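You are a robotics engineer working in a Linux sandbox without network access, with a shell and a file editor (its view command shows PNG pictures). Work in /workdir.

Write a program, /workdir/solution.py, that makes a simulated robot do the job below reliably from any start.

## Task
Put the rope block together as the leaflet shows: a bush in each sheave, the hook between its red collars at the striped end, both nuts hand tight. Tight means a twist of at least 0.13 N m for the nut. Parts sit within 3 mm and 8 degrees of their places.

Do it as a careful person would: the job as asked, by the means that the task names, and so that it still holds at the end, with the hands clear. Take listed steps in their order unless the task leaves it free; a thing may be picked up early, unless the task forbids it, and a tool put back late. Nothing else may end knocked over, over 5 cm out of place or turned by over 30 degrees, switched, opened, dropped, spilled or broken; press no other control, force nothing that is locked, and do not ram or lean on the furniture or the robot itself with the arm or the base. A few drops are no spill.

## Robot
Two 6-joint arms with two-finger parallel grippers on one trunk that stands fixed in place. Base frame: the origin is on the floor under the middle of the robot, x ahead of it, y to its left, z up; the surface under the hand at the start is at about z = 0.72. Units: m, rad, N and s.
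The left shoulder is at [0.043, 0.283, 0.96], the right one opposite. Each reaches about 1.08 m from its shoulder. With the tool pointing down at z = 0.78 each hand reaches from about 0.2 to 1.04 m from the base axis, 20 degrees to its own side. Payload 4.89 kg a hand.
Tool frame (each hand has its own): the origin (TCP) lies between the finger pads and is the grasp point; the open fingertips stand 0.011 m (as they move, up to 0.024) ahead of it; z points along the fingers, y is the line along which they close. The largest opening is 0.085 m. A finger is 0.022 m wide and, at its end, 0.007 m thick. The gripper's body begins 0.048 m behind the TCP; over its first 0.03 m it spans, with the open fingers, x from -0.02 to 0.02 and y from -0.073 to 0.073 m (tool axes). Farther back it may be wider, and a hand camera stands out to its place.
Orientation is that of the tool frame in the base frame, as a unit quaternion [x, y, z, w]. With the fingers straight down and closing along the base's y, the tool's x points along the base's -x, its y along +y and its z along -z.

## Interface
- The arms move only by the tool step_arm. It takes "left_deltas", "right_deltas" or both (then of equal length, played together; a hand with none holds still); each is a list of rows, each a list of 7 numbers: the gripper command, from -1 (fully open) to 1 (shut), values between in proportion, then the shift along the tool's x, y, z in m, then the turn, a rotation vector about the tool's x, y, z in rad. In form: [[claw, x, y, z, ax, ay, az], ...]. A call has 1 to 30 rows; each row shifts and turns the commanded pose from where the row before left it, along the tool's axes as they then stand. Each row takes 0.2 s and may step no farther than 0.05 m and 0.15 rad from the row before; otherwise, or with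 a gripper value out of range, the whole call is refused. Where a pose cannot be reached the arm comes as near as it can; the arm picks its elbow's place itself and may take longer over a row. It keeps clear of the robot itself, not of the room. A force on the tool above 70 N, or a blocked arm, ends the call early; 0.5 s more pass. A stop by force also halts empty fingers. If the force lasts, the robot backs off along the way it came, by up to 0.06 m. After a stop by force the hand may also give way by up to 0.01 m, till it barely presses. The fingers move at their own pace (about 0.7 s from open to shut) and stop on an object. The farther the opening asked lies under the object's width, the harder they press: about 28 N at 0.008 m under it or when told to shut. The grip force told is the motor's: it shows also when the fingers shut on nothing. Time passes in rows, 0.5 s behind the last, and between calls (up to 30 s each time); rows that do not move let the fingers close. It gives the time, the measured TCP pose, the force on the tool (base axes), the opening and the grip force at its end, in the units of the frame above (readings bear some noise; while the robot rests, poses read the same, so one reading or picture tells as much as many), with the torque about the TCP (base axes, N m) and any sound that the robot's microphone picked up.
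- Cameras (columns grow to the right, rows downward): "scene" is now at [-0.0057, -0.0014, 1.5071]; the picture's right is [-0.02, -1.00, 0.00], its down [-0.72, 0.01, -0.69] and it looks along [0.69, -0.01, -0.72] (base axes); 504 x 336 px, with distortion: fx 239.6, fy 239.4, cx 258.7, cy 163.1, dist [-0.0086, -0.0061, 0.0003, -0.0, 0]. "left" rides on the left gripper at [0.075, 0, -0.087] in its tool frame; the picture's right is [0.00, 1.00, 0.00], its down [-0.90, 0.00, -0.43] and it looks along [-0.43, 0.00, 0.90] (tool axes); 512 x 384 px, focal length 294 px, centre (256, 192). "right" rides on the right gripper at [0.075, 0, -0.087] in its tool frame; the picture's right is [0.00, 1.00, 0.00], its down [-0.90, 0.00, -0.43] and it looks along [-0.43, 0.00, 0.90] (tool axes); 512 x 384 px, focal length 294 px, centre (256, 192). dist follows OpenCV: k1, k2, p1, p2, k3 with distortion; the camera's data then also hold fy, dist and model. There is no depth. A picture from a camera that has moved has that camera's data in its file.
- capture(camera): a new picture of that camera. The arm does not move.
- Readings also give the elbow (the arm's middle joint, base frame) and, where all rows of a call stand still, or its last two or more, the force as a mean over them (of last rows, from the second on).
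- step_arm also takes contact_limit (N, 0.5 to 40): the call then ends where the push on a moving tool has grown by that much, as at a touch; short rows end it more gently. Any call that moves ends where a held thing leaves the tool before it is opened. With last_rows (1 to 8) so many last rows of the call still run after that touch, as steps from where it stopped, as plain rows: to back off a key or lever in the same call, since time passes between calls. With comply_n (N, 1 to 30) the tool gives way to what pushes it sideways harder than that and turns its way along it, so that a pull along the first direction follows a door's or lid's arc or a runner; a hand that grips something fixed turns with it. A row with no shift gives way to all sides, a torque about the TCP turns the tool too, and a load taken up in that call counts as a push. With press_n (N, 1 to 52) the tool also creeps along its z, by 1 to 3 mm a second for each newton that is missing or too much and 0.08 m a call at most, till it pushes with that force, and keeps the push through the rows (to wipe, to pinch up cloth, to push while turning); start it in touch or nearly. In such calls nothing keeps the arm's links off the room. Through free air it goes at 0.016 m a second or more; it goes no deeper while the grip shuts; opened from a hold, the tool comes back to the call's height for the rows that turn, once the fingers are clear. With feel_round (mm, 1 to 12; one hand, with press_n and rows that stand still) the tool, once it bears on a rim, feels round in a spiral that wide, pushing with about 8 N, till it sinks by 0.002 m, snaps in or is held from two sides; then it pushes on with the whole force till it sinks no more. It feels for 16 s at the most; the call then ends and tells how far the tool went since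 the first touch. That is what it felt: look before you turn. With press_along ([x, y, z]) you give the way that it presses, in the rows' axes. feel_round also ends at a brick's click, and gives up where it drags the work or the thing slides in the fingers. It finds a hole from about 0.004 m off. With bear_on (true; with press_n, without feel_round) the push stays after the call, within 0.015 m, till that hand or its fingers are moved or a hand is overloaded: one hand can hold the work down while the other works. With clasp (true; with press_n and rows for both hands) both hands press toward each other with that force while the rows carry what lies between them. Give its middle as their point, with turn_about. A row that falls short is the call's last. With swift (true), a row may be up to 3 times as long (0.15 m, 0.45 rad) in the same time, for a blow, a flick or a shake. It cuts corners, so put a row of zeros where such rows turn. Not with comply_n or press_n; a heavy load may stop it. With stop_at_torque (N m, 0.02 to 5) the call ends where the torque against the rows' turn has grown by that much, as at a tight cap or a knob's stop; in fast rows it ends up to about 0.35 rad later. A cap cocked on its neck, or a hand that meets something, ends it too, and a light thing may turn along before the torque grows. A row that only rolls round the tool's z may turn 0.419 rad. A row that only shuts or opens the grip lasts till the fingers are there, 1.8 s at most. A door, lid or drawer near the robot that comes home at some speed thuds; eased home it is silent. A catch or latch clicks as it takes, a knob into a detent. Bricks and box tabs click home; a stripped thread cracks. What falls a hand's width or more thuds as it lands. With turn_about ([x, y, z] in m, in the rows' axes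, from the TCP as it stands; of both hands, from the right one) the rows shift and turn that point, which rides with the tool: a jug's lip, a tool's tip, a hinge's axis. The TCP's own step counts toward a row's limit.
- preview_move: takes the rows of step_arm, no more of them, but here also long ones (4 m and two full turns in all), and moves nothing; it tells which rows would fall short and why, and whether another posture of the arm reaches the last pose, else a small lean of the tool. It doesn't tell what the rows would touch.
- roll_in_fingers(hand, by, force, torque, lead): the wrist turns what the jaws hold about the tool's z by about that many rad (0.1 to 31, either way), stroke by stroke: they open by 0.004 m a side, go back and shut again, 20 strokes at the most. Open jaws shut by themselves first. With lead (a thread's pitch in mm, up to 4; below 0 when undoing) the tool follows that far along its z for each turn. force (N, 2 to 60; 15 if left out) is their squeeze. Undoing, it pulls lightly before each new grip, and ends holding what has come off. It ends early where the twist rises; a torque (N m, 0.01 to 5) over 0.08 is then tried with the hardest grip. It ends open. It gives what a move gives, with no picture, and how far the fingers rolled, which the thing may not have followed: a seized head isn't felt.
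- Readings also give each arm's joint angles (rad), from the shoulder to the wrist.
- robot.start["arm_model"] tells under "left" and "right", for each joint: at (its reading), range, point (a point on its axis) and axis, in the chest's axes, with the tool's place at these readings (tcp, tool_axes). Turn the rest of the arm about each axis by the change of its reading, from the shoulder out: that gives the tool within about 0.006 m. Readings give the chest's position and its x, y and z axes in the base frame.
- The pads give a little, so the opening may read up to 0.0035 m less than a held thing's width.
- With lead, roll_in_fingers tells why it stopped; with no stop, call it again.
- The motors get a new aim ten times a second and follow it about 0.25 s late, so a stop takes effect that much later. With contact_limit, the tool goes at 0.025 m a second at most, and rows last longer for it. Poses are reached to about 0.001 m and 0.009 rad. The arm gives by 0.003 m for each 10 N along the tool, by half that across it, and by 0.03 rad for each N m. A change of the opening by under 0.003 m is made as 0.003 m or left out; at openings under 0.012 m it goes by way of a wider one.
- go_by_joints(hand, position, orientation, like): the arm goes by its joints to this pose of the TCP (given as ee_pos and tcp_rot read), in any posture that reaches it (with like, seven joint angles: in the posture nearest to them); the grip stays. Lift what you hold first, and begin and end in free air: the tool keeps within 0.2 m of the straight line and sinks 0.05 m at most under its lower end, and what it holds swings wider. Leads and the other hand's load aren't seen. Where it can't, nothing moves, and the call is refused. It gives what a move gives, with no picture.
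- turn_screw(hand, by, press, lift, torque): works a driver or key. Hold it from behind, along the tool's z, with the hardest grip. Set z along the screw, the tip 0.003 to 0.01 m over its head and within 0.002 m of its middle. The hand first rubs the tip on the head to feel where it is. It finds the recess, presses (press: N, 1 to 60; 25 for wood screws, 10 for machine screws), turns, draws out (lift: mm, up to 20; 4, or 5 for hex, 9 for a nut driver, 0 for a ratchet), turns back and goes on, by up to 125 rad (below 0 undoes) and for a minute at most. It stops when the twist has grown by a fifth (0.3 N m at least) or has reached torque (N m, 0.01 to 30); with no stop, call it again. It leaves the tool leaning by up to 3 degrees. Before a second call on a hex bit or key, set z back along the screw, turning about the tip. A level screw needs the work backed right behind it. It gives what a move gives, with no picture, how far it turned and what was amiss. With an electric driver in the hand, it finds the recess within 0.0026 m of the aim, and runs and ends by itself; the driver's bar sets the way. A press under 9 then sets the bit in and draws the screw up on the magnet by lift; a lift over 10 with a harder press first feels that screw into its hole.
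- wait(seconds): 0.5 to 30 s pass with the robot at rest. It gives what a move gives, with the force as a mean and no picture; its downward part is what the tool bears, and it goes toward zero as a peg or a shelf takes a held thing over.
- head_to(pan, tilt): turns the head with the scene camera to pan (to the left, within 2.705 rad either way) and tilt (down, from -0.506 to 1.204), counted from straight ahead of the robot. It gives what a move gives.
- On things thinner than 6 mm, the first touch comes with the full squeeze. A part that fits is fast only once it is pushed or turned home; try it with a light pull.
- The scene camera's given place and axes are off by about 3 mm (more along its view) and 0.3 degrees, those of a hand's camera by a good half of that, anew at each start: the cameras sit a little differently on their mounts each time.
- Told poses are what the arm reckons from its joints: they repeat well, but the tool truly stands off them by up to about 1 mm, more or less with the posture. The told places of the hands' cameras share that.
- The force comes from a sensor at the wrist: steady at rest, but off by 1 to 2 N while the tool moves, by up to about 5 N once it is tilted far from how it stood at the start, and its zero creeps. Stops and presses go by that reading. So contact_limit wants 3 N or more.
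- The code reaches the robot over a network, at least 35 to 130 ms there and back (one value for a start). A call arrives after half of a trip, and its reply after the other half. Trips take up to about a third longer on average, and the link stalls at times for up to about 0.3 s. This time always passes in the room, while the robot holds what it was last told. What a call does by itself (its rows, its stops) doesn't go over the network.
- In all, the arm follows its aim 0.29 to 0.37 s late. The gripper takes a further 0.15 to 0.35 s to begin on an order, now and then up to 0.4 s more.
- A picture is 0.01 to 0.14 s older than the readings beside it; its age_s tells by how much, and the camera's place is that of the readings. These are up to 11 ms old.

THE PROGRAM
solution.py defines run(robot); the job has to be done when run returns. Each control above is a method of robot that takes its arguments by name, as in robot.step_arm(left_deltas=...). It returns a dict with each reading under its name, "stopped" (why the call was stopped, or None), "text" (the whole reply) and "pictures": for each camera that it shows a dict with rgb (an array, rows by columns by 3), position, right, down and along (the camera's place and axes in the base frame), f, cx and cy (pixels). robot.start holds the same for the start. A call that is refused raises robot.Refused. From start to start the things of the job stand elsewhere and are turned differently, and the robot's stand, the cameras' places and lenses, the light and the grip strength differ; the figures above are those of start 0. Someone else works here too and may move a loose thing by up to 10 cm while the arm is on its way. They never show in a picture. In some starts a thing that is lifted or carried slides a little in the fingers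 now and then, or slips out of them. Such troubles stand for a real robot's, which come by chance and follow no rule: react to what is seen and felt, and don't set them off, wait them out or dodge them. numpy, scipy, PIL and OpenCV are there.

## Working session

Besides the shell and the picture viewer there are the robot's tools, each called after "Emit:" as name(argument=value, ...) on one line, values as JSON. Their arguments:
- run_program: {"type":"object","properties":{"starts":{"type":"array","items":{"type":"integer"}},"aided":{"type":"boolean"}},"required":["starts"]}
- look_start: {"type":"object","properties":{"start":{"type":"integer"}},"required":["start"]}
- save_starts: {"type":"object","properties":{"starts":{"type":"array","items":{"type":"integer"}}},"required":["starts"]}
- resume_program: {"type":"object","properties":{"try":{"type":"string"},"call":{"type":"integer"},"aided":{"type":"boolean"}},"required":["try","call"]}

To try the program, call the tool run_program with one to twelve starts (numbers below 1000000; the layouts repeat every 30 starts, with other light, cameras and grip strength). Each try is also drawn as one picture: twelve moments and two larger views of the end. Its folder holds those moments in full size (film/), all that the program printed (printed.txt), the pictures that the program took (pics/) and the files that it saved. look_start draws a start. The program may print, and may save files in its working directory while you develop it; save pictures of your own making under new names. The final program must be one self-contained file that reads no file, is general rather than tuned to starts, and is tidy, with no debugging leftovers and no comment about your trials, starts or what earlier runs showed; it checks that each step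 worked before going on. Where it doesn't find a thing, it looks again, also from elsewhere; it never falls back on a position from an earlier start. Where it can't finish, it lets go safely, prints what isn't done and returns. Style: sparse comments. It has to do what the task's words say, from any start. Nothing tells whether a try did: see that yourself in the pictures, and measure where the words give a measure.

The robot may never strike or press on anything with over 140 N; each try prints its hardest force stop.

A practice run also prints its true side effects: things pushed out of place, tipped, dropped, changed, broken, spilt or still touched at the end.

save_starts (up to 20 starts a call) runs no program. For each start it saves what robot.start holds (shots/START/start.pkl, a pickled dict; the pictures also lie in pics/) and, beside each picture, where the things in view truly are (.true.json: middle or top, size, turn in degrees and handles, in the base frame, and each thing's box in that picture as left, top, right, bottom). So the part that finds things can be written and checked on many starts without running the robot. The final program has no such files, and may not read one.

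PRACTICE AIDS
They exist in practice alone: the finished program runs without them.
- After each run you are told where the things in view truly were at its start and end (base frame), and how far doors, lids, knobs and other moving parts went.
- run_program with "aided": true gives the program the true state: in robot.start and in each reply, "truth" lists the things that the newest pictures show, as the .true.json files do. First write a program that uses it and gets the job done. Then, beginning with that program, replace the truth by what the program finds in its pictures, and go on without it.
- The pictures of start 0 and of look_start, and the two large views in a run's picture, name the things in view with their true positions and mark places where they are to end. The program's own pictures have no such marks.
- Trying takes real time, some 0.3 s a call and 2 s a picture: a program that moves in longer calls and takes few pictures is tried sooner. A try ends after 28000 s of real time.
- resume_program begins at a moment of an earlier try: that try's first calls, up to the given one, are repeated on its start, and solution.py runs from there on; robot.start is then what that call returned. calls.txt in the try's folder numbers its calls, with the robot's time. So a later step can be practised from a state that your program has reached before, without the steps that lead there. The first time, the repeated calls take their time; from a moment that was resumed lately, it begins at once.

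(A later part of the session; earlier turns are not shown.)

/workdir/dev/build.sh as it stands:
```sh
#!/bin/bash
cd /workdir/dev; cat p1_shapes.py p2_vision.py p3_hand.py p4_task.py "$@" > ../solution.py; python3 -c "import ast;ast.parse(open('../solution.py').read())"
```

Emit:
run_program(starts=[27,9,14,3,21,6], aided=true)

```text
start 27: the program ran to its end; ended at 1231 s after 539 calls; force stops 0; side effects: none; picture: runs/048_start27/film.png
truly, at the start (base frame, m): back cheek middle [0.648, -0.01, 0.75], turned -109.0 degrees; middle plate middle [0.758, 0.353, 0.736], turned -119.0 degrees; front cheek middle [0.836, 0.287, 0.736], turned -119.0 degrees; sheave middle [0.65, 0.134, 0.728], turned -75.0 degrees; bronze bush middle [0.653, -0.187, 0.728], turned -92.0 degrees; long spacer middle [0.756, -0.058, 0.728], turned 179.0 degrees; hook collar middle [0.841, -0.084, 0.726], turned -70.0 degrees; sheave middle [0.62, 0.301, 0.728], turned -87.0 degrees; bronze bush middle [0.579, -0.201, 0.728], turned -76.0 degrees; long spacer middle [0.717, -0.299, 0.728], turned 158.0 degrees; hook collar middle [0.695, -0.196, 0.726], turned -97.0 degrees; hook middle [0.817, -0.174, 0.727], turned 19.0 degrees; nut middle [0.76, -0.258, 0.725], turned -75.0 degrees; nut middle [0.603, -0.275, 0.725], turned -73.0 degrees; plate rest middle [0.796, 0.319, 0.727], turned -119.0 degrees
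truly, at the end (base frame, m): back cheek middle [0.647, -0.013, 0.75], turned -114.0 degrees; middle plate middle [0.657, 0.009, 0.743], turned -114.0 degrees; front cheek middle [0.646, -0.013, 0.764], turned -114.0 degrees; sheave middle [0.65, -0.006, 0.732], turned -39.0 degrees; sheave middle [0.651, -0.006, 0.753], turned 159.0 degrees; hook middle [0.609, -0.106, 0.743], turned -112.0 degrees; stove leg middle [0.677, 0.845, 0.808], turned -90.0 degrees; plate rest middle [0.796, 0.319, 0.727], turned -119.0 degrees
[333] Looking again: the nut slipped out of the fingers.
[520] recheck pin -0.05 zero 0.015 ['1.8 deg 0.16', '3.5 deg 0.20', '5.8 deg 0.23']
[536] recheck pin 0.066 zero 0.003 ['1.7 deg 0.15', '3.6 deg 0.27', '5.4 deg 0.31']
The rope block is put together and both nuts are hand tight.
[539] END done 13

start 9: the program ran to its end; ended at 1306 s after 586 calls; force stops 0; side effects: none; picture: runs/048_start9/film.png
truly, at the start (base frame, m): back cheek middle [0.678, 0.053, 0.75], turned -167.0 degrees; middle plate middle [0.743, 0.195, 0.736], turned -62.0 degrees; front cheek middle [0.841, 0.225, 0.736], turned -62.0 degrees; sheave middle [0.632, 0.194, 0.728], turned 43.0 degrees; bronze bush middle [0.61, -0.097, 0.728], turned -97.0 degrees; long spacer middle [0.856, -0.042, 0.728], turned -117.0 degrees; hook collar middle [0.632, -0.043, 0.726], turned -78.0 degrees; sheave middle [0.756, 0.391, 0.728], turned -177.0 degrees; bronze bush middle [0.674, -0.133, 0.728], turned -121.0 degrees; long spacer middle [0.738, -0.079, 0.728], turned -47.0 degrees; hook collar middle [0.701, -0.198, 0.726], turned -60.0 degrees; hook middle [0.813, -0.202, 0.727], turned -117.0 degrees; nut middle [0.622, -0.268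, 0.725], turned 13.0 degrees; nut middle [0.568, -0.294, 0.725], turned 41.0 degrees; plate rest middle [0.793, 0.209, 0.727], turned -62.0 degrees
truly, at the end (base frame, m): back cheek middle [0.68, 0.05, 0.75], turned -172.0 degrees; middle plate middle [0.705, 0.054, 0.743], turned -172.0 degrees; front cheek middle [0.68, 0.05, 0.764], turned -172.0 degrees; hook middle [0.581, 0.034, 0.743], turned -171.0 degrees; stove leg middle [0.677, 0.845, 0.808], turned -90.0 degrees
[46] Looking again: the collar is not where it was.
[138] Looking again: the sheave has slid in the fingers.
[343] Looking again: the front cheek has slid in the fingers.
[441]    ['heard: thud']
[441] Looking again: the nut slipped out of the fingers.
[567] recheck pin -0.05 zero 0.018 ['1.2 deg 0.22', '3.4 deg 0.23', '5.3 deg 0.27']
[583] recheck pin 0.066 zero -0.010 ['1.5 deg 0.29', '3.6 deg 0.26', '5.5 deg 0.30']
The rope block is put together and both nuts are hand tight.
[586] END done 13

start 14: the program ran to its end; ended at 1220 s after 515 calls; force stops 0; side effects: none; picture: runs/048_start14/film.png
truly, at the start (base frame, m): back cheek middle [0.698, 0.043, 0.75], turned -63.0 degrees; middle plate middle [0.73, 0.304, 0.736], turned -62.0 degrees; front cheek middle [0.828, 0.333, 0.736], turned -62.0 degrees; sheave middle [0.617, 0.178, 0.728], turned 69.0 degrees; bronze bush middle [0.571, -0.131, 0.728], turned -89.0 degrees; long spacer middle [0.637, -0.08, 0.728], turned -26.0 degrees; hook collar middle [0.709, -0.127, 0.726], turned -108.0 degrees; sheave middle [0.607, 0.315, 0.728], turned -118.0 degrees; bronze bush middle [0.615, -0.182, 0.728], turned -94.0 degrees; long spacer middle [0.719, -0.34, 0.728], turned 107.0 degrees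; hook collar middle [0.688, -0.197, 0.726], turned -99.0 degrees; hook middle [0.793, -0.173, 0.727], turned 87.0 degrees; nut middle [0.593, -0.297, 0.725], turned -81.0 degrees; nut middle [0.725, -0.237, 0.725], turned -123.0 degrees; plate rest middle [0.779, 0.318, 0.727], turned -62.0 degrees
truly, at the end (base frame, m): back cheek middle [0.7, 0.043, 0.75], turned -65.0 degrees; middle plate middle [0.689, 0.065, 0.743], turned -65.0 degrees; front cheek middle [0.699, 0.043, 0.764], turned -65.0 degrees; hook middle [0.744, -0.047, 0.743], turned -64.0 degrees; nut middle [0.724, -0.01, 0.771], turned -92.0 degrees; plate rest middle [0.779, 0.318, 0.727], turned -62.0 degrees; stove leg middle [0.677, 0.845, 0.808], turned -90.0 degrees
[496] recheck pin -0.05 zero 0.028 ['1.8 deg 0.11', '3.6 deg 0.20', '5.4 deg 0.23']
[512] recheck pin 0.066 zero 0.020 ['1.6 deg 0.13', '3.3 deg 0.26', '5.4 deg 0.26']
The rope block is put together and both nuts are hand tight.
[515] END done 13

start 3: the program ran to its end; ended at 1191 s after 504 calls; force stops 0; side effects: none; picture: runs/048_start3/film.png
truly, at the start (base frame, m): back cheek middle [0.691, -0.163, 0.75], turned 178.0 degrees; middle plate middle [0.721, 0.194, 0.736], turned -100.0 degrees; front cheek middle [0.816, 0.157, 0.736], turned -100.0 degrees; sheave middle [0.633, -0.028, 0.728], turned -62.0 degrees; bronze bush middle [0.573, -0.166, 0.728], turned -81.0 degrees; long spacer middle [0.818, -0.051, 0.728], turned 1.0 degrees; hook collar middle [0.809, -0.169, 0.726], turned -88.0 degrees; sheave middle [0.613, 0.248, 0.728], turned -94.0 degrees; bronze bush middle [0.736, -0.335, 0.728], turned -117.0 degrees; long spacer middle [0.842, -0.099, 0.728],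 turned 128.0 degrees; hook collar middle [0.858, -0.186, 0.726], turned -78.0 degrees; hook middle [0.82, -0.291, 0.727], turned -88.0 degrees; nut middle [0.584, -0.246, 0.725], turned 10.0 degrees; nut middle [0.713, -0.236, 0.725], turned -66.0 degrees; plate rest middle [0.768, 0.175, 0.727], turned -100.0 degrees
truly, at the end (base frame, m): back cheek middle [0.689, -0.165, 0.75], turned 177.0 degrees; middle plate middle [0.714, -0.166, 0.743], turned 177.0 degrees; front cheek middle [0.689, -0.164, 0.764], turned 177.0 degrees; sheave middle [0.697, -0.165, 0.732], turned -95.0 degrees; long spacer middle [0.747, -0.168, 0.753], turned -18.0 degrees; hook collar middle [0.632, -0.161, 0.73], turned -106.0 degrees; sheave middle [0.697, -0.165, 0.753], turned -139.0 degrees; long spacer middle [0.747, -0.168, 0.732], turned 122.0 degrees; hook collar middle [0.632, -0.161, 0.756], turned -81.0 degrees; hook middle [0.589, -0.159, 0.743], turned 176.0 degrees; nut middle [0.747, -0.168, 0.771], turned 75.0 degrees; nut middle [0.631, -0.161, 0.771], turned -102.0 degrees; stove leg middle [0.732, 0.745, 0.808], turned -90.0 degrees; pan ring middle [0.785, 0.595, 0.724], turned -90.0 degrees; leg holder middle [0.735, 0.73, 0.738], turned -90.0 degrees
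[244] Looking again: the bush slipped out of the fingers.
[485] recheck pin -0.05 zero 0.037 ['1.5 deg 0.24', '3.3 deg 0.26', '5.4 deg 0.30']
[501] recheck pin 0.066 zero 0.048 ['1.7 deg 0.17', '3.4 deg 0.24', '5.6 deg 0.29']
The rope block is put together and both nuts are hand tight.
[504] END done 13

start 21: the program ran to its end; ended at 1390 s after 581 calls; force stops 0; side effects: none; picture: runs/048_start21/film.png
truly, at the start (base frame, m): back cheek middle [0.716, 0.164, 0.75], turned 52.0 degrees; middle plate middle [0.712, 0.412, 0.736], turned -90.0 degrees; front cheek middle [0.813, 0.393, 0.736], turned -90.0 degrees; sheave middle [0.586, 0.35, 0.728], turned -84.0 degrees; bronze bush middle [0.711, -0.111, 0.728], turned -86.0 degrees; long spacer middle [0.573, 0.218, 0.728], turned -146.0 degrees; hook collar middle [0.757, -0.05, 0.726], turned -124.0 degrees; sheave middle [0.604, 0.43, 0.728], turned -97.0 degrees; bronze bush middle [0.64, -0.032, 0.728], turned -100.0 degrees; long spacer middle [0.59, -0.122, 0.728], turned 74.0 degrees; hook collar middle [0.667, 0.026, 0.726], turned -62.0 degrees; hook middle [0.855, -0.116, 0.727], turned 171.0 degrees; nut middle [0.629, -0.177, 0.725], turned -75.0 degrees; nut middle [0.742, -0.159, 0.725], turned -82.0 degrees; plate rest middle [0.763, 0.401, 0.727], turned -90.0 degrees
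truly, at the end (base frame, m): back cheek middle [0.715, 0.165, 0.75], turned 51.0 degrees; middle plate middle [0.699, 0.146, 0.743], turned 51.0 degrees; front cheek middle [0.715, 0.165, 0.764], turned 51.0 degrees; hook middle [0.777, 0.243, 0.743], turned 51.0 degrees; nut middle [0.751, 0.21, 0.771], turned 2.0 degrees; cash box middle [0.56, -0.87, 0.986], turned 0.0 degrees; plate rest middle [0.763, 0.401, 0.727], turned -90.0 degrees; cash box lid middle [0.56, -0.872, 1.036], turned to -0.0 degrees (shut 0.0, open 105.0)
truly, parts that move: cash box lid turns from 0 (shut) to 105 (open) degrees: -0 at the start, -0 to -0 on the way, -0 at the end
[49] Looking again: the collar slipped out of the fingers.
[86] Looking again: the spacer is not where it was.
[252] Looking again: the collar slipped out of the fingers.
[562] recheck pin -0.05 zero 0.018 ['1.5 deg 0.20', '3.2 deg 0.27', '5.5 deg 0.28']
[578] recheck pin 0.066 zero 0.003 ['1.3 deg 0.18', '3.1 deg 0.27', '5.4 deg 0.25']
The rope block is put together and both nuts are hand tight.
[581] END done 13

start 6: the program ran to its end; ended at 1216 s after 558 calls; force stops 0; side effects: none; picture: runs/048_start6/film.png
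truly, at the start (base frame, m): back cheek middle [0.647, -0.047, 0.75], turned 12.0 degrees; middle plate middle [0.724, 0.211, 0.736], turned -110.0 degrees; front cheek middle [0.811, 0.159, 0.736], turned -110.0 degrees; sheave middle [0.627, 0.067, 0.728], turned 73.0 degrees; bronze bush middle [0.57, -0.195, 0.728], turned -82.0 degrees; long spacer middle [0.64, -0.396, 0.728], turned 19.0 degrees; hook collar middle [0.636, -0.169, 0.726], turned -67.0 degrees; sheave middle [0.607, 0.186, 0.728], turned -158.0 degrees; bronze bush middle [0.736, -0.303, 0.728], turned -89.0 degrees; long spacer middle [0.803, -0.143, 0.728], turned -126.0 degrees; hook collar middle [0.696, -0.273, 0.726], turned -80.0 degrees; hook middle [0.822, -0.258, 0.727], turned -87.0 degrees; nut middle [0.667, -0.233, 0.725], turned -91.0 degrees; nut middle [0.714, -0.386, 0.725], turned 129.0 degrees; plate rest middle [0.767, 0.184, 0.727], turned -110.0 degrees
truly, at the end (base frame, m): back cheek middle [0.646, -0.048, 0.75], turned 11.0 degrees; middle plate middle [0.622, -0.053, 0.743], turned 10.0 degrees; front cheek middle [0.646, -0.049, 0.764], turned 11.0 degrees; sheave middle [0.638, -0.05, 0.732], turned 54.0 degrees; sheave middle [0.638, -0.049, 0.753], turned 168.0 degrees; hook middle [0.745, -0.028, 0.743], turned 12.0 degrees; nut middle [0.589, -0.059, 0.771], turned -25.0 degrees; pan ring middle [0.785, 0.595, 0.724], turned -90.0 degrees; leg holder middle [0.735, 0.73, 0.738], turned -90.0 degrees
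[360] Looking again: the nut slipped out of the fingers.
[539] recheck pin -0.05 zero 0.048 ['1.7 deg 0.14', '3.6 deg 0.24', '5.7 deg 0.22']
[555] recheck pin 0.066 zero 0.023 ['1.6 deg 0.23', '3.5 deg 0.26', '5.7 deg 0.26']
The rope block is put together and both nuts are hand tight.
[558] END done 13
```

```bash
cd /workdir/dev && ./build.sh && md5sum ../solution.py && grep -nE "open\(|pickle|truth|_say|_log" ../solution.py | head
```

```text
bab7f96d6608aa8cc247d01ffc63ef29  ../solution.py
```

Emit:
run_program(starts=[166,167,168,169,170,171,172,173,174,175,176,177])

```text
start 166: the program ran to its end; ended at 1181 s after 486 calls; force stops 0; side effects: none; picture: runs/049_start166/film.png
truly, at the start (base frame, m): back cheek middle [0.82, 0.073, 0.75], turned 169.0 degrees; middle plate middle [0.745, 0.327, 0.736], turned -80.0 degrees; front cheek middle [0.847, 0.325, 0.736], turned -80.0 degrees; sheave middle [0.729, 0.182, 0.728], turned 126.0 degrees; bronze bush middle [0.623, -0.061, 0.728], turned -97.0 degrees; long spacer middle [0.602, -0.01, 0.728], turned 123.0 degrees; hook collar middle [0.777, -0.176, 0.726], turned -70.0 degrees; sheave middle [0.624, 0.154, 0.728], turned -114.0 degrees; bronze bush middle [0.617, -0.118, 0.728], turned -59.0 degrees; long spacer middle [0.577, 0.069, 0.728], turned 78.0 degrees; hook collar middle [0.829, -0.193, 0.726], turned -110.0 degrees; hook middle [0.85, -0.083, 0.727], turned -86.0 degrees; nut middle [0.58, -0.216, 0.725], turned -60.0 degrees; nut middle [0.689, -0.299, 0.725], turned -64.0 degrees; plate rest middle [0.796, 0.325, 0.727], turned -80.0 degrees
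truly, at the end (base frame, m): back cheek middle [0.822, 0.079, 0.75], turned 161.0 degrees; middle plate middle [0.845, 0.071, 0.743], turned 161.0 degrees; front cheek middle [0.822, 0.079, 0.764], turned 161.0 degrees; sheave middle [0.83, 0.076, 0.732], turned 121.0 degrees; hook collar middle [0.767, 0.098, 0.73], turned -110.0 degrees; sheave middle [0.829, 0.076, 0.753], turned -133.0 degrees; hook middle [0.726, 0.112, 0.743], turned 161.0 degrees; nut middle [0.876, 0.06, 0.771], turned -69.0 degrees; nut middle [0.767, 0.098, 0.771], turned -32.0 degrees; stove leg middle [0.677, 0.845, 0.808], turned -90.0 degrees; plate rest middle [0.796, 0.325, 0.727], turned -80.0 degrees
Looking again: the sheave is not where it was.
The rope block is put together and both nuts are hand tight.

start 167: the program ran to its end; ended at 1305 s after 591 calls; force stops 0; side effects: none; picture: runs/049_start167/film.png
truly, at the start (base frame, m): back cheek middle [0.698, -0.01, 0.75], turned -19.0 degrees; middle plate middle [0.727, 0.243, 0.736], turned -79.0 degrees; front cheek middle [0.829, 0.244, 0.736], turned -79.0 degrees; sheave middle [0.631, 0.186, 0.728], turned -14.0 degrees; bronze bush middle [0.716, -0.155, 0.728], turned -4.0 degrees; long spacer middle [0.842, 0.109, 0.728], turned -146.0 degrees; hook collar middle [0.846, -0.065, 0.726], turned -94.0 degrees; sheave middle [0.662, 0.365, 0.728], turned 92.0 degrees; bronze bush middle [0.637, -0.119, 0.728], turned -79.0 degrees; long spacer middle [0.58, 0.076, 0.728], turned 79.0 degrees; hook collar middle [0.662, -0.185, 0.726], turned -116.0 degrees; hook middle [0.811, -0.155, 0.727], turned 175.0 degrees; nut middle [0.652, -0.235, 0.725], turned -78.0 degrees; nut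 middle [0.598, -0.22, 0.725], turned -62.0 degrees; plate rest middle [0.778, 0.243, 0.727], turned -79.0 degrees
truly, at the end (base frame, m): back cheek middle [0.698, -0.01, 0.75], turned -17.0 degrees; middle plate middle [0.674, -0.002, 0.743], turned -17.0 degrees; front cheek middle [0.698, -0.01, 0.764], turned -17.0 degrees; hook middle [0.795, -0.038, 0.743], turned -17.0 degrees; nut middle [0.643, 0.008, 0.771], turned -24.0 degrees; nut middle [0.753, -0.027, 0.771], turned -11.0 degrees; stove leg middle [0.677, 0.845, 0.808], turned -90.0 degrees
Looking again: the collar slipped out of the fingers.
Looking again: the spacer has slid in the fingers.
Looking again: the middle plate has slid in the fingers.
Looking again: the sheave has slid in the fingers.
Looking again: the sheave is not where it was.
The rope block is put together and both nuts are hand tight.

start 168: the program ran to its end; ended at 1176 s after 485 calls; force stops 0; side effects: none; picture: runs/049_start168/film.png
truly, at the start (base frame, m): back cheek middle [0.659, 0.071, 0.75], turned -12.0 degrees; middle plate middle [0.742, 0.249, 0.736], turned -82.0 degrees; front cheek middle [0.844, 0.243, 0.736], turned -82.0 degrees; sheave middle [0.643, 0.288, 0.728], turned -49.0 degrees; bronze bush middle [0.666, -0.153, 0.728], turned -86.0 degrees; long spacer middle [0.79, -0.236, 0.728], turned -39.0 degrees; hook collar middle [0.642, -0.048, 0.726], turned -92.0 degrees; sheave middle [0.715, 0.385, 0.728], turned -93.0 degrees; bronze bush middle [0.699, -0.087, 0.728], turned -79.0 degrees; long spacer middle [0.726, -0.28, 0.728], turned 31.0 degrees; hook collar middle [0.72, -0.157, 0.726], turned -93.0 degrees; hook middle [0.821, -0.006, 0.727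], turned -80.0 degrees; nut middle [0.626, -0.196, 0.725], turned -110.0 degrees; nut middle [0.774, -0.186, 0.725], turned -78.0 degrees; plate rest middle [0.793, 0.245, 0.727], turned -82.0 degrees; leaflet middle [1.048, 0.132, 0.853], turned -99.0 degrees
truly, at the end (base frame, m): back cheek middle [0.658, 0.072, 0.75], turned -12.0 degrees; middle plate middle [0.634, 0.077, 0.743], turned -11.0 degrees; front cheek middle [0.659, 0.072, 0.764], turned -12.0 degrees; hook collar middle [0.715, 0.06, 0.73], turned -73.0 degrees; hook middle [0.757, 0.054, 0.743], turned -11.0 degrees; nut middle [0.715, 0.06, 0.771], turned -68.0 degrees; nut middle [0.602, 0.084, 0.771], turned -18.0 degrees; cash box middle [0.56, -0.92, 0.986], turned 0.0 degrees
truly, parts that move: cash box lid turns from 0 (shut) to 105 (open) degrees: -0 at the start, -0 to -0 on the way, -0 at the end
Looking again: the collar is not where it was.
The rope block is put together and both nuts are hand tight.

start 169: the program ran to its end; ended at 1200 s after 508 calls; force stops 0; side effects: none; picture: runs/049_start169/film.png
truly, at the start (base frame, m): back cheek middle [0.71, 0.083, 0.75], turned 1.0 degrees; middle plate middle [0.711, 0.319, 0.736], turned -118.0 degrees; front cheek middle [0.79, 0.254, 0.736], turned -118.0 degrees; sheave middle [0.598, 0.232, 0.728], turned 78.0 degrees; bronze bush middle [0.723, -0.063, 0.728], turned -75.0 degrees; long spacer middle [0.912, -0.207, 0.728], turned -6.0 degrees; hook collar middle [0.671, -0.106, 0.726], turned -91.0 degrees; sheave middle [0.608, 0.372, 0.728], turned -103.0 degrees; bronze bush middle [0.618, -0.117, 0.728], turned -115.0 degrees; long spacer middle [0.64, 0.006, 0.728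], turned -40.0 degrees; hook collar middle [0.727, -0.2, 0.726], turned -111.0 degrees; hook middle [0.811, -0.184, 0.727], turned -70.0 degrees; nut middle [0.601, -0.206, 0.725], turned -120.0 degrees; nut middle [0.663, -0.231, 0.725], turned -82.0 degrees; plate rest middle [0.75, 0.286, 0.727], turned -118.0 degrees
truly, at the end (base frame, m): back cheek middle [0.71, 0.082, 0.75], turned 1.0 degrees; middle plate middle [0.685, 0.081, 0.743], turned 0.0 degrees; front cheek middle [0.71, 0.082, 0.764], turned 1.0 degrees; hook middle [0.81, 0.086, 0.743], turned 3.0 degrees; nut middle [0.768, 0.083, 0.771], turned -65.0 degrees; nut middle [0.652, 0.081, 0.771], turned -22.0 degrees; plate rest middle [0.752, 0.285, 0.727], turned -118.0 degrees; stove leg middle [0.677, 0.845, 0.808], turned -90.0 degrees
Looking again: the spacer is not where it was.
The rope block is put together and both nuts are hand tight.

start 170: the program ran to its end; ended at 1158 s after 471 calls; force stops 0; side effects: none; picture: runs/049_start170/film.png
truly, at the start (base frame, m): back cheek middle [0.667, 0.036, 0.75], turned 1.0 degrees; middle plate middle [0.717, 0.282, 0.736], turned -62.0 degrees; front cheek middle [0.815, 0.311, 0.736], turned -62.0 degrees; sheave middle [0.719, 0.139, 0.728], turned -14.0 degrees; bronze bush middle [0.663, -0.089, 0.728], turned -109.0 degrees; long spacer middle [0.808, 0.117, 0.728], turned -118.0 degrees; hook collar middle [0.657, -0.042, 0.726], turned -105.0 degrees; sheave middle [0.596, 0.31, 0.728], turned -122.0 degrees; bronze bush middle [0.589, -0.048, 0.728], turned -71.0 degrees; long spacer middle [0.753, -0.182, 0.728], turned 16.0 degrees; hook collar middle [0.724, -0.055, 0.726], turned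 -70.0 degrees; hook middle [0.836, -0.029, 0.727], turned -109.0 degrees; nut middle [0.623, -0.13, 0.725], turned 82.0 degrees; nut middle [0.732, -0.1, 0.725], turned -108.0 degrees; plate rest middle [0.766, 0.296, 0.727], turned -62.0 degrees
truly, at the end (base frame, m): back cheek middle [0.667, 0.036, 0.75], turned 1.0 degrees; middle plate middle [0.642, 0.036, 0.743], turned 1.0 degrees; front cheek middle [0.667, 0.035, 0.764], turned 1.0 degrees; sheave middle [0.659, 0.036, 0.753], turned 2.0 degrees; sheave middle [0.658, 0.035, 0.732], turned -121.0 degrees; hook middle [0.767, 0.04, 0.743], turned 3.0 degrees; nut middle [0.725, 0.037, 0.771], turned 155.0 degrees; nut middle [0.609, 0.035, 0.771], turned -74.0 degrees; plate rest middle [0.766, 0.296, 0.727], turned -62.0 degrees
The rope block is put together and both nuts are hand tight.

start 171: the program ran to its end; ended at 1237 s after 503 calls; force stops 0; side effects: none; picture: runs/049_start171/film.png
truly, at the start (base frame, m): back cheek middle [0.716, 0.164, 0.75], turned 52.0 degrees; middle plate middle [0.712, 0.412, 0.736], turned -90.0 degrees; front cheek middle [0.813, 0.393, 0.736], turned -90.0 degrees; sheave middle [0.586, 0.35, 0.728], turned -84.0 degrees; bronze bush middle [0.711, -0.111, 0.728], turned -86.0 degrees; long spacer middle [0.573, 0.218, 0.728], turned -146.0 degrees; hook collar middle [0.757, -0.05, 0.726], turned -124.0 degrees; sheave middle [0.604, 0.43, 0.728], turned -97.0 degrees; bronze bush middle [0.64, -0.032, 0.728], turned -100.0 degrees; long spacer middle [0.59, -0.122, 0.728], turned 74.0 degrees; hook collar middle [0.667, 0.026, 0.726], turned -62.0 degrees; hook middle [0.855, -0.116, 0.727], turned 171.0 degrees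; nut middle [0.629, -0.177, 0.725], turned -75.0 degrees; nut middle [0.742, -0.159, 0.725], turned -82.0 degrees; plate rest middle [0.763, 0.401, 0.727], turned -90.0 degrees; leaflet middle [1.045, 0.107, 0.853], turned -91.0 degrees
truly, at the end (base frame, m): back cheek middle [0.717, 0.164, 0.75], turned 52.0 degrees; middle plate middle [0.702, 0.144, 0.743], turned 51.0 degrees; front cheek middle [0.717, 0.164, 0.764], turned 52.0 degrees; hook middle [0.778, 0.244, 0.743], turned 52.0 degrees; nut middle [0.753, 0.209, 0.771], turned 3.0 degrees; plate rest middle [0.763, 0.401, 0.727], turned -90.0 degrees
Looking again: the hook is not where it was.
The rope block is put together and both nuts are hand tight.

start 172: the program ran to its end; ended at 1287 s after 588 calls; force stops 0; side effects: none; picture: runs/049_start172/film.png
truly, at the start (base frame, m): back cheek middle [0.771, -0.109, 0.75], turned 12.0 degrees; middle plate middle [0.75, 0.231, 0.736], turned -93.0 degrees; front cheek middle [0.849, 0.206, 0.736], turned -93.0 degrees; sheave middle [0.652, 0.106, 0.728], turned 166.0 degrees; bronze bush middle [0.574, -0.131, 0.728], turned -77.0 degrees; long spacer middle [0.89, -0.252, 0.728], turned -34.0 degrees; hook collar middle [0.728, -0.251, 0.726], turned -68.0 degrees; sheave middle [0.592, 0.233, 0.728], turned -79.0 degrees; bronze bush middle [0.6, -0.212, 0.728], turned -104.0 degrees; long spacer middle [0.632, -0.132, 0.728], turned -115.0 degrees; hook collar middle [0.728, -0.32, 0.726], turned -74.0 degrees; hook middle [0.817, -0.271, 0.727], turned -98.0 degrees; nut middle [0.624, -0.383, 0.725], turned -81.0 degrees; nut middle [0.562, -0.358, 0.725], turned -89.0 degrees; plate rest middle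 [0.8, 0.217, 0.727], turned -93.0 degrees
truly, at the end (base frame, m): back cheek middle [0.768, -0.11, 0.75], turned 10.0 degrees; middle plate middle [0.744, -0.114, 0.743], turned 10.0 degrees; front cheek middle [0.769, -0.11, 0.764], turned 10.0 degrees; sheave middle [0.761, -0.111, 0.732], turned 146.0 degrees; long spacer middle [0.712, -0.119, 0.753], turned -24.0 degrees; sheave middle [0.761, -0.11, 0.753], turned -114.0 degrees; long spacer middle [0.711, -0.12, 0.732], turned -116.0 degrees; hook collar middle [0.825, -0.1, 0.73], turned -64.0 degrees; hook middle [0.867, -0.09, 0.743], turned 12.0 degrees; nut middle [0.711, -0.119, 0.771], turned -35.0 degrees; stove leg middle [0.677, 0.745, 0.808], turned -90.0 degrees; stove leg middle [0.732, 0.745, 0.808], turned -90.0 degrees; pan ring middle [0.785, 0.595, 0.724], turned -90.0 degrees; leg holder middle [0.735, 0.73, 0.738], turned -90.0 degrees
Looking again: the spacer has slid in the fingers.
Looking again: the bush does not go on.
Looking again: the bush slipped out of the fingers.
Looking again: the bush is not where it was.
The rope block is put together and both nuts are hand tight.

start 173: the program ran to its end; ended at 1236 s after 560 calls; force stops 0; side effects: none; picture: runs/049_start173/film.png
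truly, at the start (base frame, m): back cheek middle [0.782, 0.072, 0.75], turned -65.0 degrees; middle plate middle [0.755, 0.3, 0.736], turned -102.0 degrees; front cheek middle [0.848, 0.26, 0.736], turned -102.0 degrees; sheave middle [0.646, 0.136, 0.728], turned -174.0 degrees; bronze bush middle [0.588, -0.01, 0.728], turned -121.0 degrees; long spacer middle [0.653, -0.101, 0.728], turned 137.0 degrees; hook collar middle [0.691, -0.055, 0.726], turned -93.0 degrees; sheave middle [0.615, 0.257, 0.728], turned -77.0 degrees; bronze bush middle [0.618, -0.187, 0.728], turned -116.0 degrees; long spacer middle [0.682, 0.001, 0.728], turned 109.0 degrees; hook collar middle [0.699, -0.105, 0.726], turned -98.0 degrees; hook middle [0.798, -0.124, 0.727], turned -77.0 degrees; nut middle [0.711, -0.22, 0.725], turned -90.0 degrees; nut middle [0.691, -0.273, 0.725], turned -55.0 degrees; plate rest middle [0.801, 0.279, 0.727], turned -102.0 degrees
truly, at the end (base frame, m): back cheek middle [0.781, 0.072, 0.75], turned -65.0 degrees; middle plate middle [0.771, 0.095, 0.743], turned -65.0 degrees; front cheek middle [0.781, 0.072, 0.764], turned -65.0 degrees; hook middle [0.824, -0.019, 0.743], turned -65.0 degrees; stove leg middle [0.677, 0.845, 0.808], turned -90.0 degrees
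Looking again: the sheave slipped out of the fingers.
Looking again: the sheave is not where it was.
Looking again: the sheave slipped out of the fingers.
Looking again: the front cheek has slid in the fingers.
Looking again: the front cheek has slid in the fingers.
The rope block is put together and both nuts are hand tight.

start 174: the program ran to its end; ended at 1124 s after 479 calls; force stops 0; side effects: none; picture: runs/049_start174/film.png
truly, at the start (base frame, m): back cheek middle [0.734, -0.038, 0.75], turned 57.0 degrees; middle plate middle [0.734, 0.311, 0.736], turned -121.0 degrees; front cheek middle [0.809, 0.243, 0.736], turned -121.0 degrees; sheave middle [0.627, 0.098, 0.728], turned -158.0 degrees; bronze bush middle [0.582, -0.051, 0.728], turned 161.0 degrees; long spacer middle [0.659, -0.358, 0.728], turned -117.0 degrees; hook collar middle [0.646, -0.171, 0.726], turned -104.0 degrees; sheave middle [0.73, 0.097, 0.728], turned 97.0 degrees; bronze bush middle [0.657, -0.222, 0.728], turned -134.0 degrees; long spacer middle [0.596, 0.021, 0.728], turned 9.0 degrees; hook collar middle [0.653, -0.268, 0.726], turned -68.0 degrees; hook middle [0.803, -0.264, 0.727], turned -73.0 degrees; nut middle [0.591, -0.236, 0.725], turned -59.0 degrees; nut middle [0.719, -0.285, 0.725], turned -116.0 degrees; plate rest middle [0.771, 0.276, 0.727], turned -121.0 degrees
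truly, at the end (base frame, m): back cheek middle [0.734, -0.037, 0.75], turned 57.0 degrees; middle plate middle [0.72, -0.058, 0.743], turned 57.0 degrees; front cheek middle [0.734, -0.037, 0.764], turned 57.0 degrees; sheave middle [0.73, -0.044, 0.753], turned -131.0 degrees; sheave middle [0.729, -0.044, 0.732], turned 124.0 degrees; long spacer middle [0.703, -0.086, 0.732], turned 36.0 degrees; hook middle [0.789, 0.047, 0.743], turned 55.0 degrees; nut middle [0.702, -0.086, 0.771], turned -19.0 degrees; stove leg middle [0.732, 0.795, 0.808], turned -90.0 degrees; pan ring middle [0.785, 0.645, 0.724], turned -90.0 degrees; plate rest middle [0.771, 0.276, 0.727], turned -121.0 degrees
Looking again: the collar is not where it was.
The rope block is put together and both nuts are hand tight.

start 175: the program ran to its end; ended at 1115 s after 486 calls; force stops 0; side effects: none; picture: runs/049_start175/film.png
truly, at the start (base frame, m): back cheek middle [0.695, -0.079, 0.75], turned 11.0 degrees; middle plate middle [0.732, 0.144, 0.736], turned -68.0 degrees; front cheek middle [0.833, 0.162, 0.736], turned -68.0 degrees; sheave middle [0.627, 0.179, 0.728], turned -65.0 degrees; bronze bush middle [0.589, -0.161, 0.728], turned -76.0 degrees; long spacer middle [0.758, 0.03, 0.728], turned -54.0 degrees; hook collar middle [0.738, -0.183, 0.726], turned -96.0 degrees; sheave middle [0.679, 0.318, 0.728], turned -56.0 degrees; bronze bush middle [0.642, -0.223, 0.728], turned -173.0 degrees; long spacer middle [0.867, -0.059, 0.728], turned 143.0 degrees; hook collar middle [0.694, -0.225, 0.726], turned -107.0 degrees; hook middle [0.812, -0.207, 0.727], turned -89.0 degrees; nut middle [0.626, -0.335, 0.725], turned -65.0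 degrees; nut middle [0.667, -0.344, 0.725], turned -33.0 degrees; plate rest middle [0.783, 0.152, 0.727], turned -68.0 degrees
truly, at the end (base frame, m): back cheek middle [0.695, -0.082, 0.75], turned 11.0 degrees; middle plate middle [0.671, -0.086, 0.743], turned 11.0 degrees; front cheek middle [0.696, -0.082, 0.764], turned 11.0 degrees; sheave middle [0.688, -0.083, 0.732], turned -84.0 degrees; sheave middle [0.687, -0.083, 0.753], turned -46.0 degrees; hook collar middle [0.752, -0.07, 0.73], turned -97.0 degrees; hook middle [0.794, -0.061, 0.743], turned 11.0 degrees; stove leg middle [0.677, 0.795, 0.808], turned -90.0 degrees; pan ring middle [0.785, 0.645, 0.724], turned -90.0 degrees
The rope block is put together and both nuts are hand tight.

start 176: the program ran to its end; ended at 1191 s after 513 calls; force stops 0; side effects: none; picture: runs/049_start176/film.png
truly, at the start (base frame, m): back cheek middle [0.696, -0.055, 0.75], turned -152.0 degrees; middle plate middle [0.753, 0.181, 0.736], turned -110.0 degrees; front cheek middle [0.84, 0.128, 0.736], turned -110.0 degrees; sheave middle [0.645, 0.132, 0.728], turned -125.0 degrees; bronze bush middle [0.591, -0.173, 0.728], turned -74.0 degrees; long spacer middle [0.579, -0.091, 0.728], turned 46.0 degrees; hook collar middle [0.778, -0.18, 0.726], turned -113.0 degrees; sheave middle [0.603, 0.324, 0.728], turned -99.0 degrees; bronze bush middle [0.672, -0.169, 0.728], turned -104.0 degrees; long spacer middle [0.612, -0.347, 0.728], turned -39.0 degrees; hook collar middle [0.79, -0.238, 0.726], turned -91.0 degrees; hook middle [0.866, -0.163, 0.727], turned -100.0 degrees; nut middle [0.604, -0.303, 0.725], turned -63.0 degrees; nut middle [0.777, -0.314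, 0.725], turned -85.0 degrees; plate rest middle [0.796, 0.154, 0.727], turned -110.0 degrees
truly, at the end (base frame, m): back cheek middle [0.696, -0.057, 0.75], turned -152.0 degrees; middle plate middle [0.718, -0.045, 0.743], turned -151.0 degrees; front cheek middle [0.696, -0.056, 0.764], turned -152.0 degrees; hook middle [0.608, -0.105, 0.743], turned -151.0 degrees; stove leg middle [0.677, 0.795, 0.808], turned -90.0 degrees; pan ring middle [0.785, 0.645, 0.724], turned -90.0 degrees
Looking again: the hook has slid in the fingers.
The rope block is put together and both nuts are hand tight.

start 177: the program ran to its end; ended at 1129 s after 494 calls; force stops 0; side effects: none; picture: runs/049_start177/film.png
truly, at the start (base frame, m): back cheek middle [0.648, -0.01, 0.75], turned -109.0 degrees; middle plate middle [0.758, 0.353, 0.736], turned -119.0 degrees; front cheek middle [0.836, 0.287, 0.736], turned -119.0 degrees; sheave middle [0.65, 0.134, 0.728], turned -75.0 degrees; bronze bush middle [0.653, -0.187, 0.728], turned -92.0 degrees; long spacer middle [0.756, -0.058, 0.728], turned 179.0 degrees; hook collar middle [0.841, -0.084, 0.726], turned -70.0 degrees; sheave middle [0.62, 0.301, 0.728], turned -87.0 degrees; bronze bush middle [0.579, -0.201, 0.728], turned -76.0 degrees; long spacer middle [0.717, -0.299, 0.728], turned 158.0 degrees; hook collar middle [0.695, -0.196, 0.726], turned -97.0 degrees; hook middle [0.817, -0.174, 0.727], turned 19.0 degrees; nut middle [0.76, -0.258, 0.725], turned -75.0 degrees; nut middle [0.603, -0.275, 0.725], turned -73.0 degrees; plate rest middle [0.796, 0.319, 0.727], turned -119.0 degrees
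truly, at the end (base frame, m): back cheek middle [0.647, -0.011, 0.75], turned -113.0 degrees; middle plate middle [0.657, 0.012, 0.743], turned -113.0 degrees; front cheek middle [0.647, -0.011, 0.764], turned -113.0 degrees; sheave middle [0.65, -0.004, 0.732], turned -38.0 degrees; sheave middle [0.651, -0.004, 0.753], turned 160.0 degrees; hook middle [0.611, -0.105, 0.743], turned -110.0 degrees; stove leg middle [0.677, 0.845, 0.808], turned -90.0 degrees; plate rest middle [0.796, 0.319, 0.727], turned -119.0 degrees
Looking again: the hook is not where it was.
The rope block is put together and both nuts are hand tight.
```

```bash
cd /workdir/runs; python3 - <<'EOF'
import glob, cv2, numpy as np
tiles=[]
for s in range(166,178):
    ps=[p for p in sorted(glob.glob(f'049_start{s}/pics/*.png')) if 'scene' not in p]
    for p in (ps[-3], ps[-1]):
        im=cv2.resize(cv2.imread(p),(320,240),interpolation=cv2.INTER_AREA)
        cv2.putText(im,f'{s} {p.split("/")[-1][:-4]}',(4,16),0,0.5,(0,0,255),2)
        tiles.append(im)
for k in range(2):
    t=tiles[12*k:12*k+12]
    cv2.imwrite(f'/workdir/dev/end49_{k}.png',np.vstack([np.hstack(t[i:i+4]) for i in range(0,12,4)]))
EOF
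cat 045_start*/printed.txt 049_start*/printed.txt | sed -E 's/the (front cheek|middle plate|[a-z]+) (is|has|slipped|does)/X \2/' | sort | uniq -c; for k in slipped "slid in" "not where" "does not go"; do echo "$k: $(grep -l "$k" 045_start*/printed.txt 049_start*/printed.txt | wc -l) tries"; done; md5sum ../solution.py
```

```text
      1 Looking again: X does not go on.
     14 Looking again: X has slid in the fingers.
     18 Looking again: X is not where it was.
     12 Looking again: X slipped out of the fingers.
     24 The rope block is put together and both nuts are hand tight.
slipped: 8 tries
slid in: 8 tries
not where: 17 tries
does not go: 1 tries
bab7f96d6608aa8cc247d01ffc63ef29  ../solution.py
```

View /workdir/dev/end49_0.png

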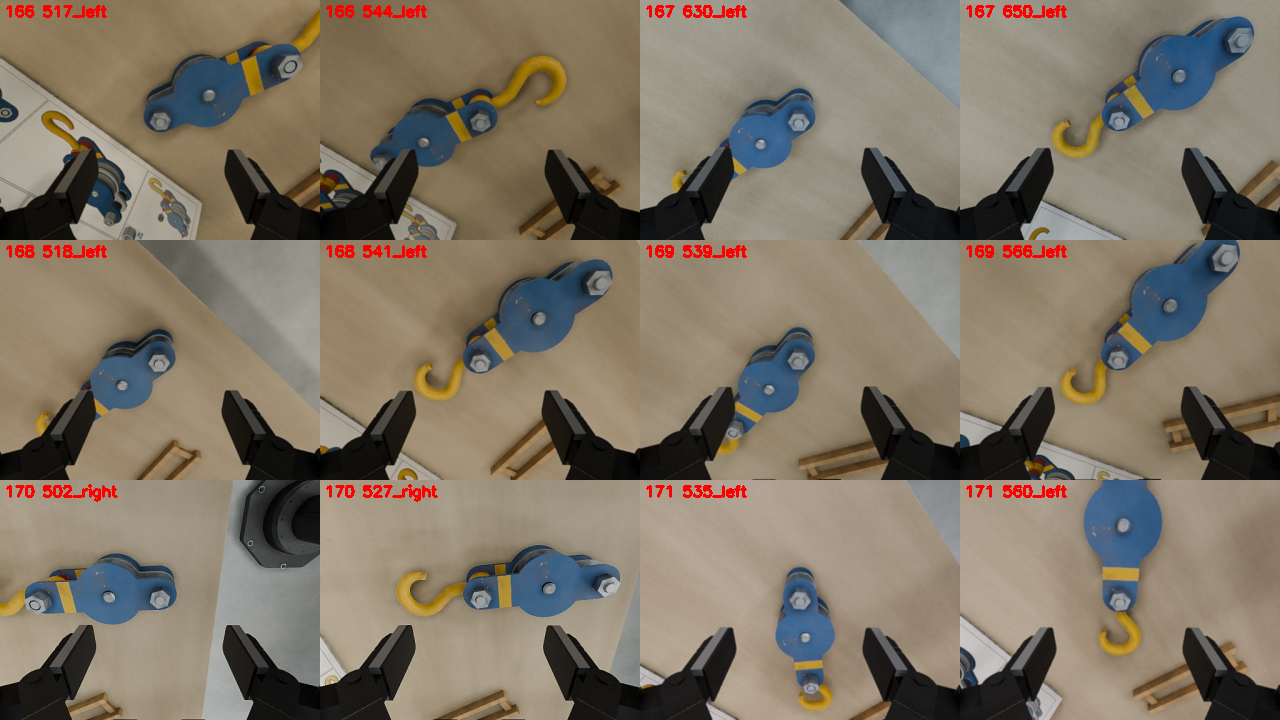

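View /workdir/dev/end49_1.png

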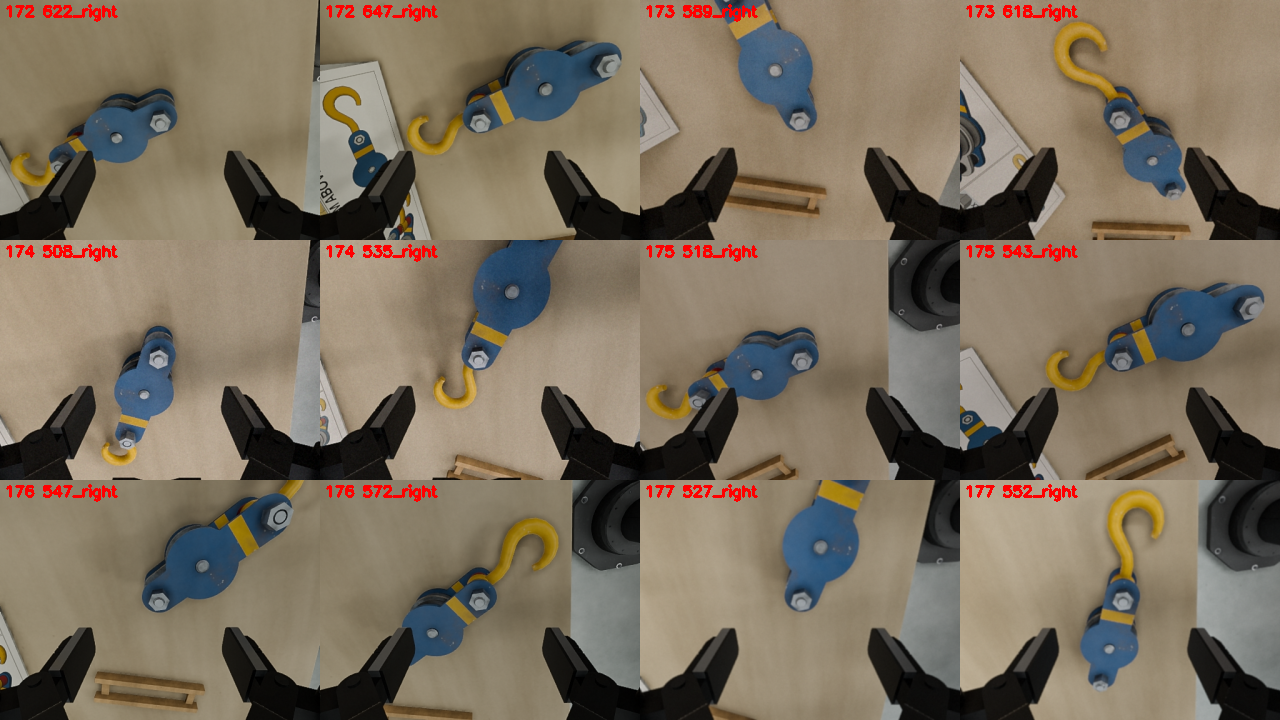

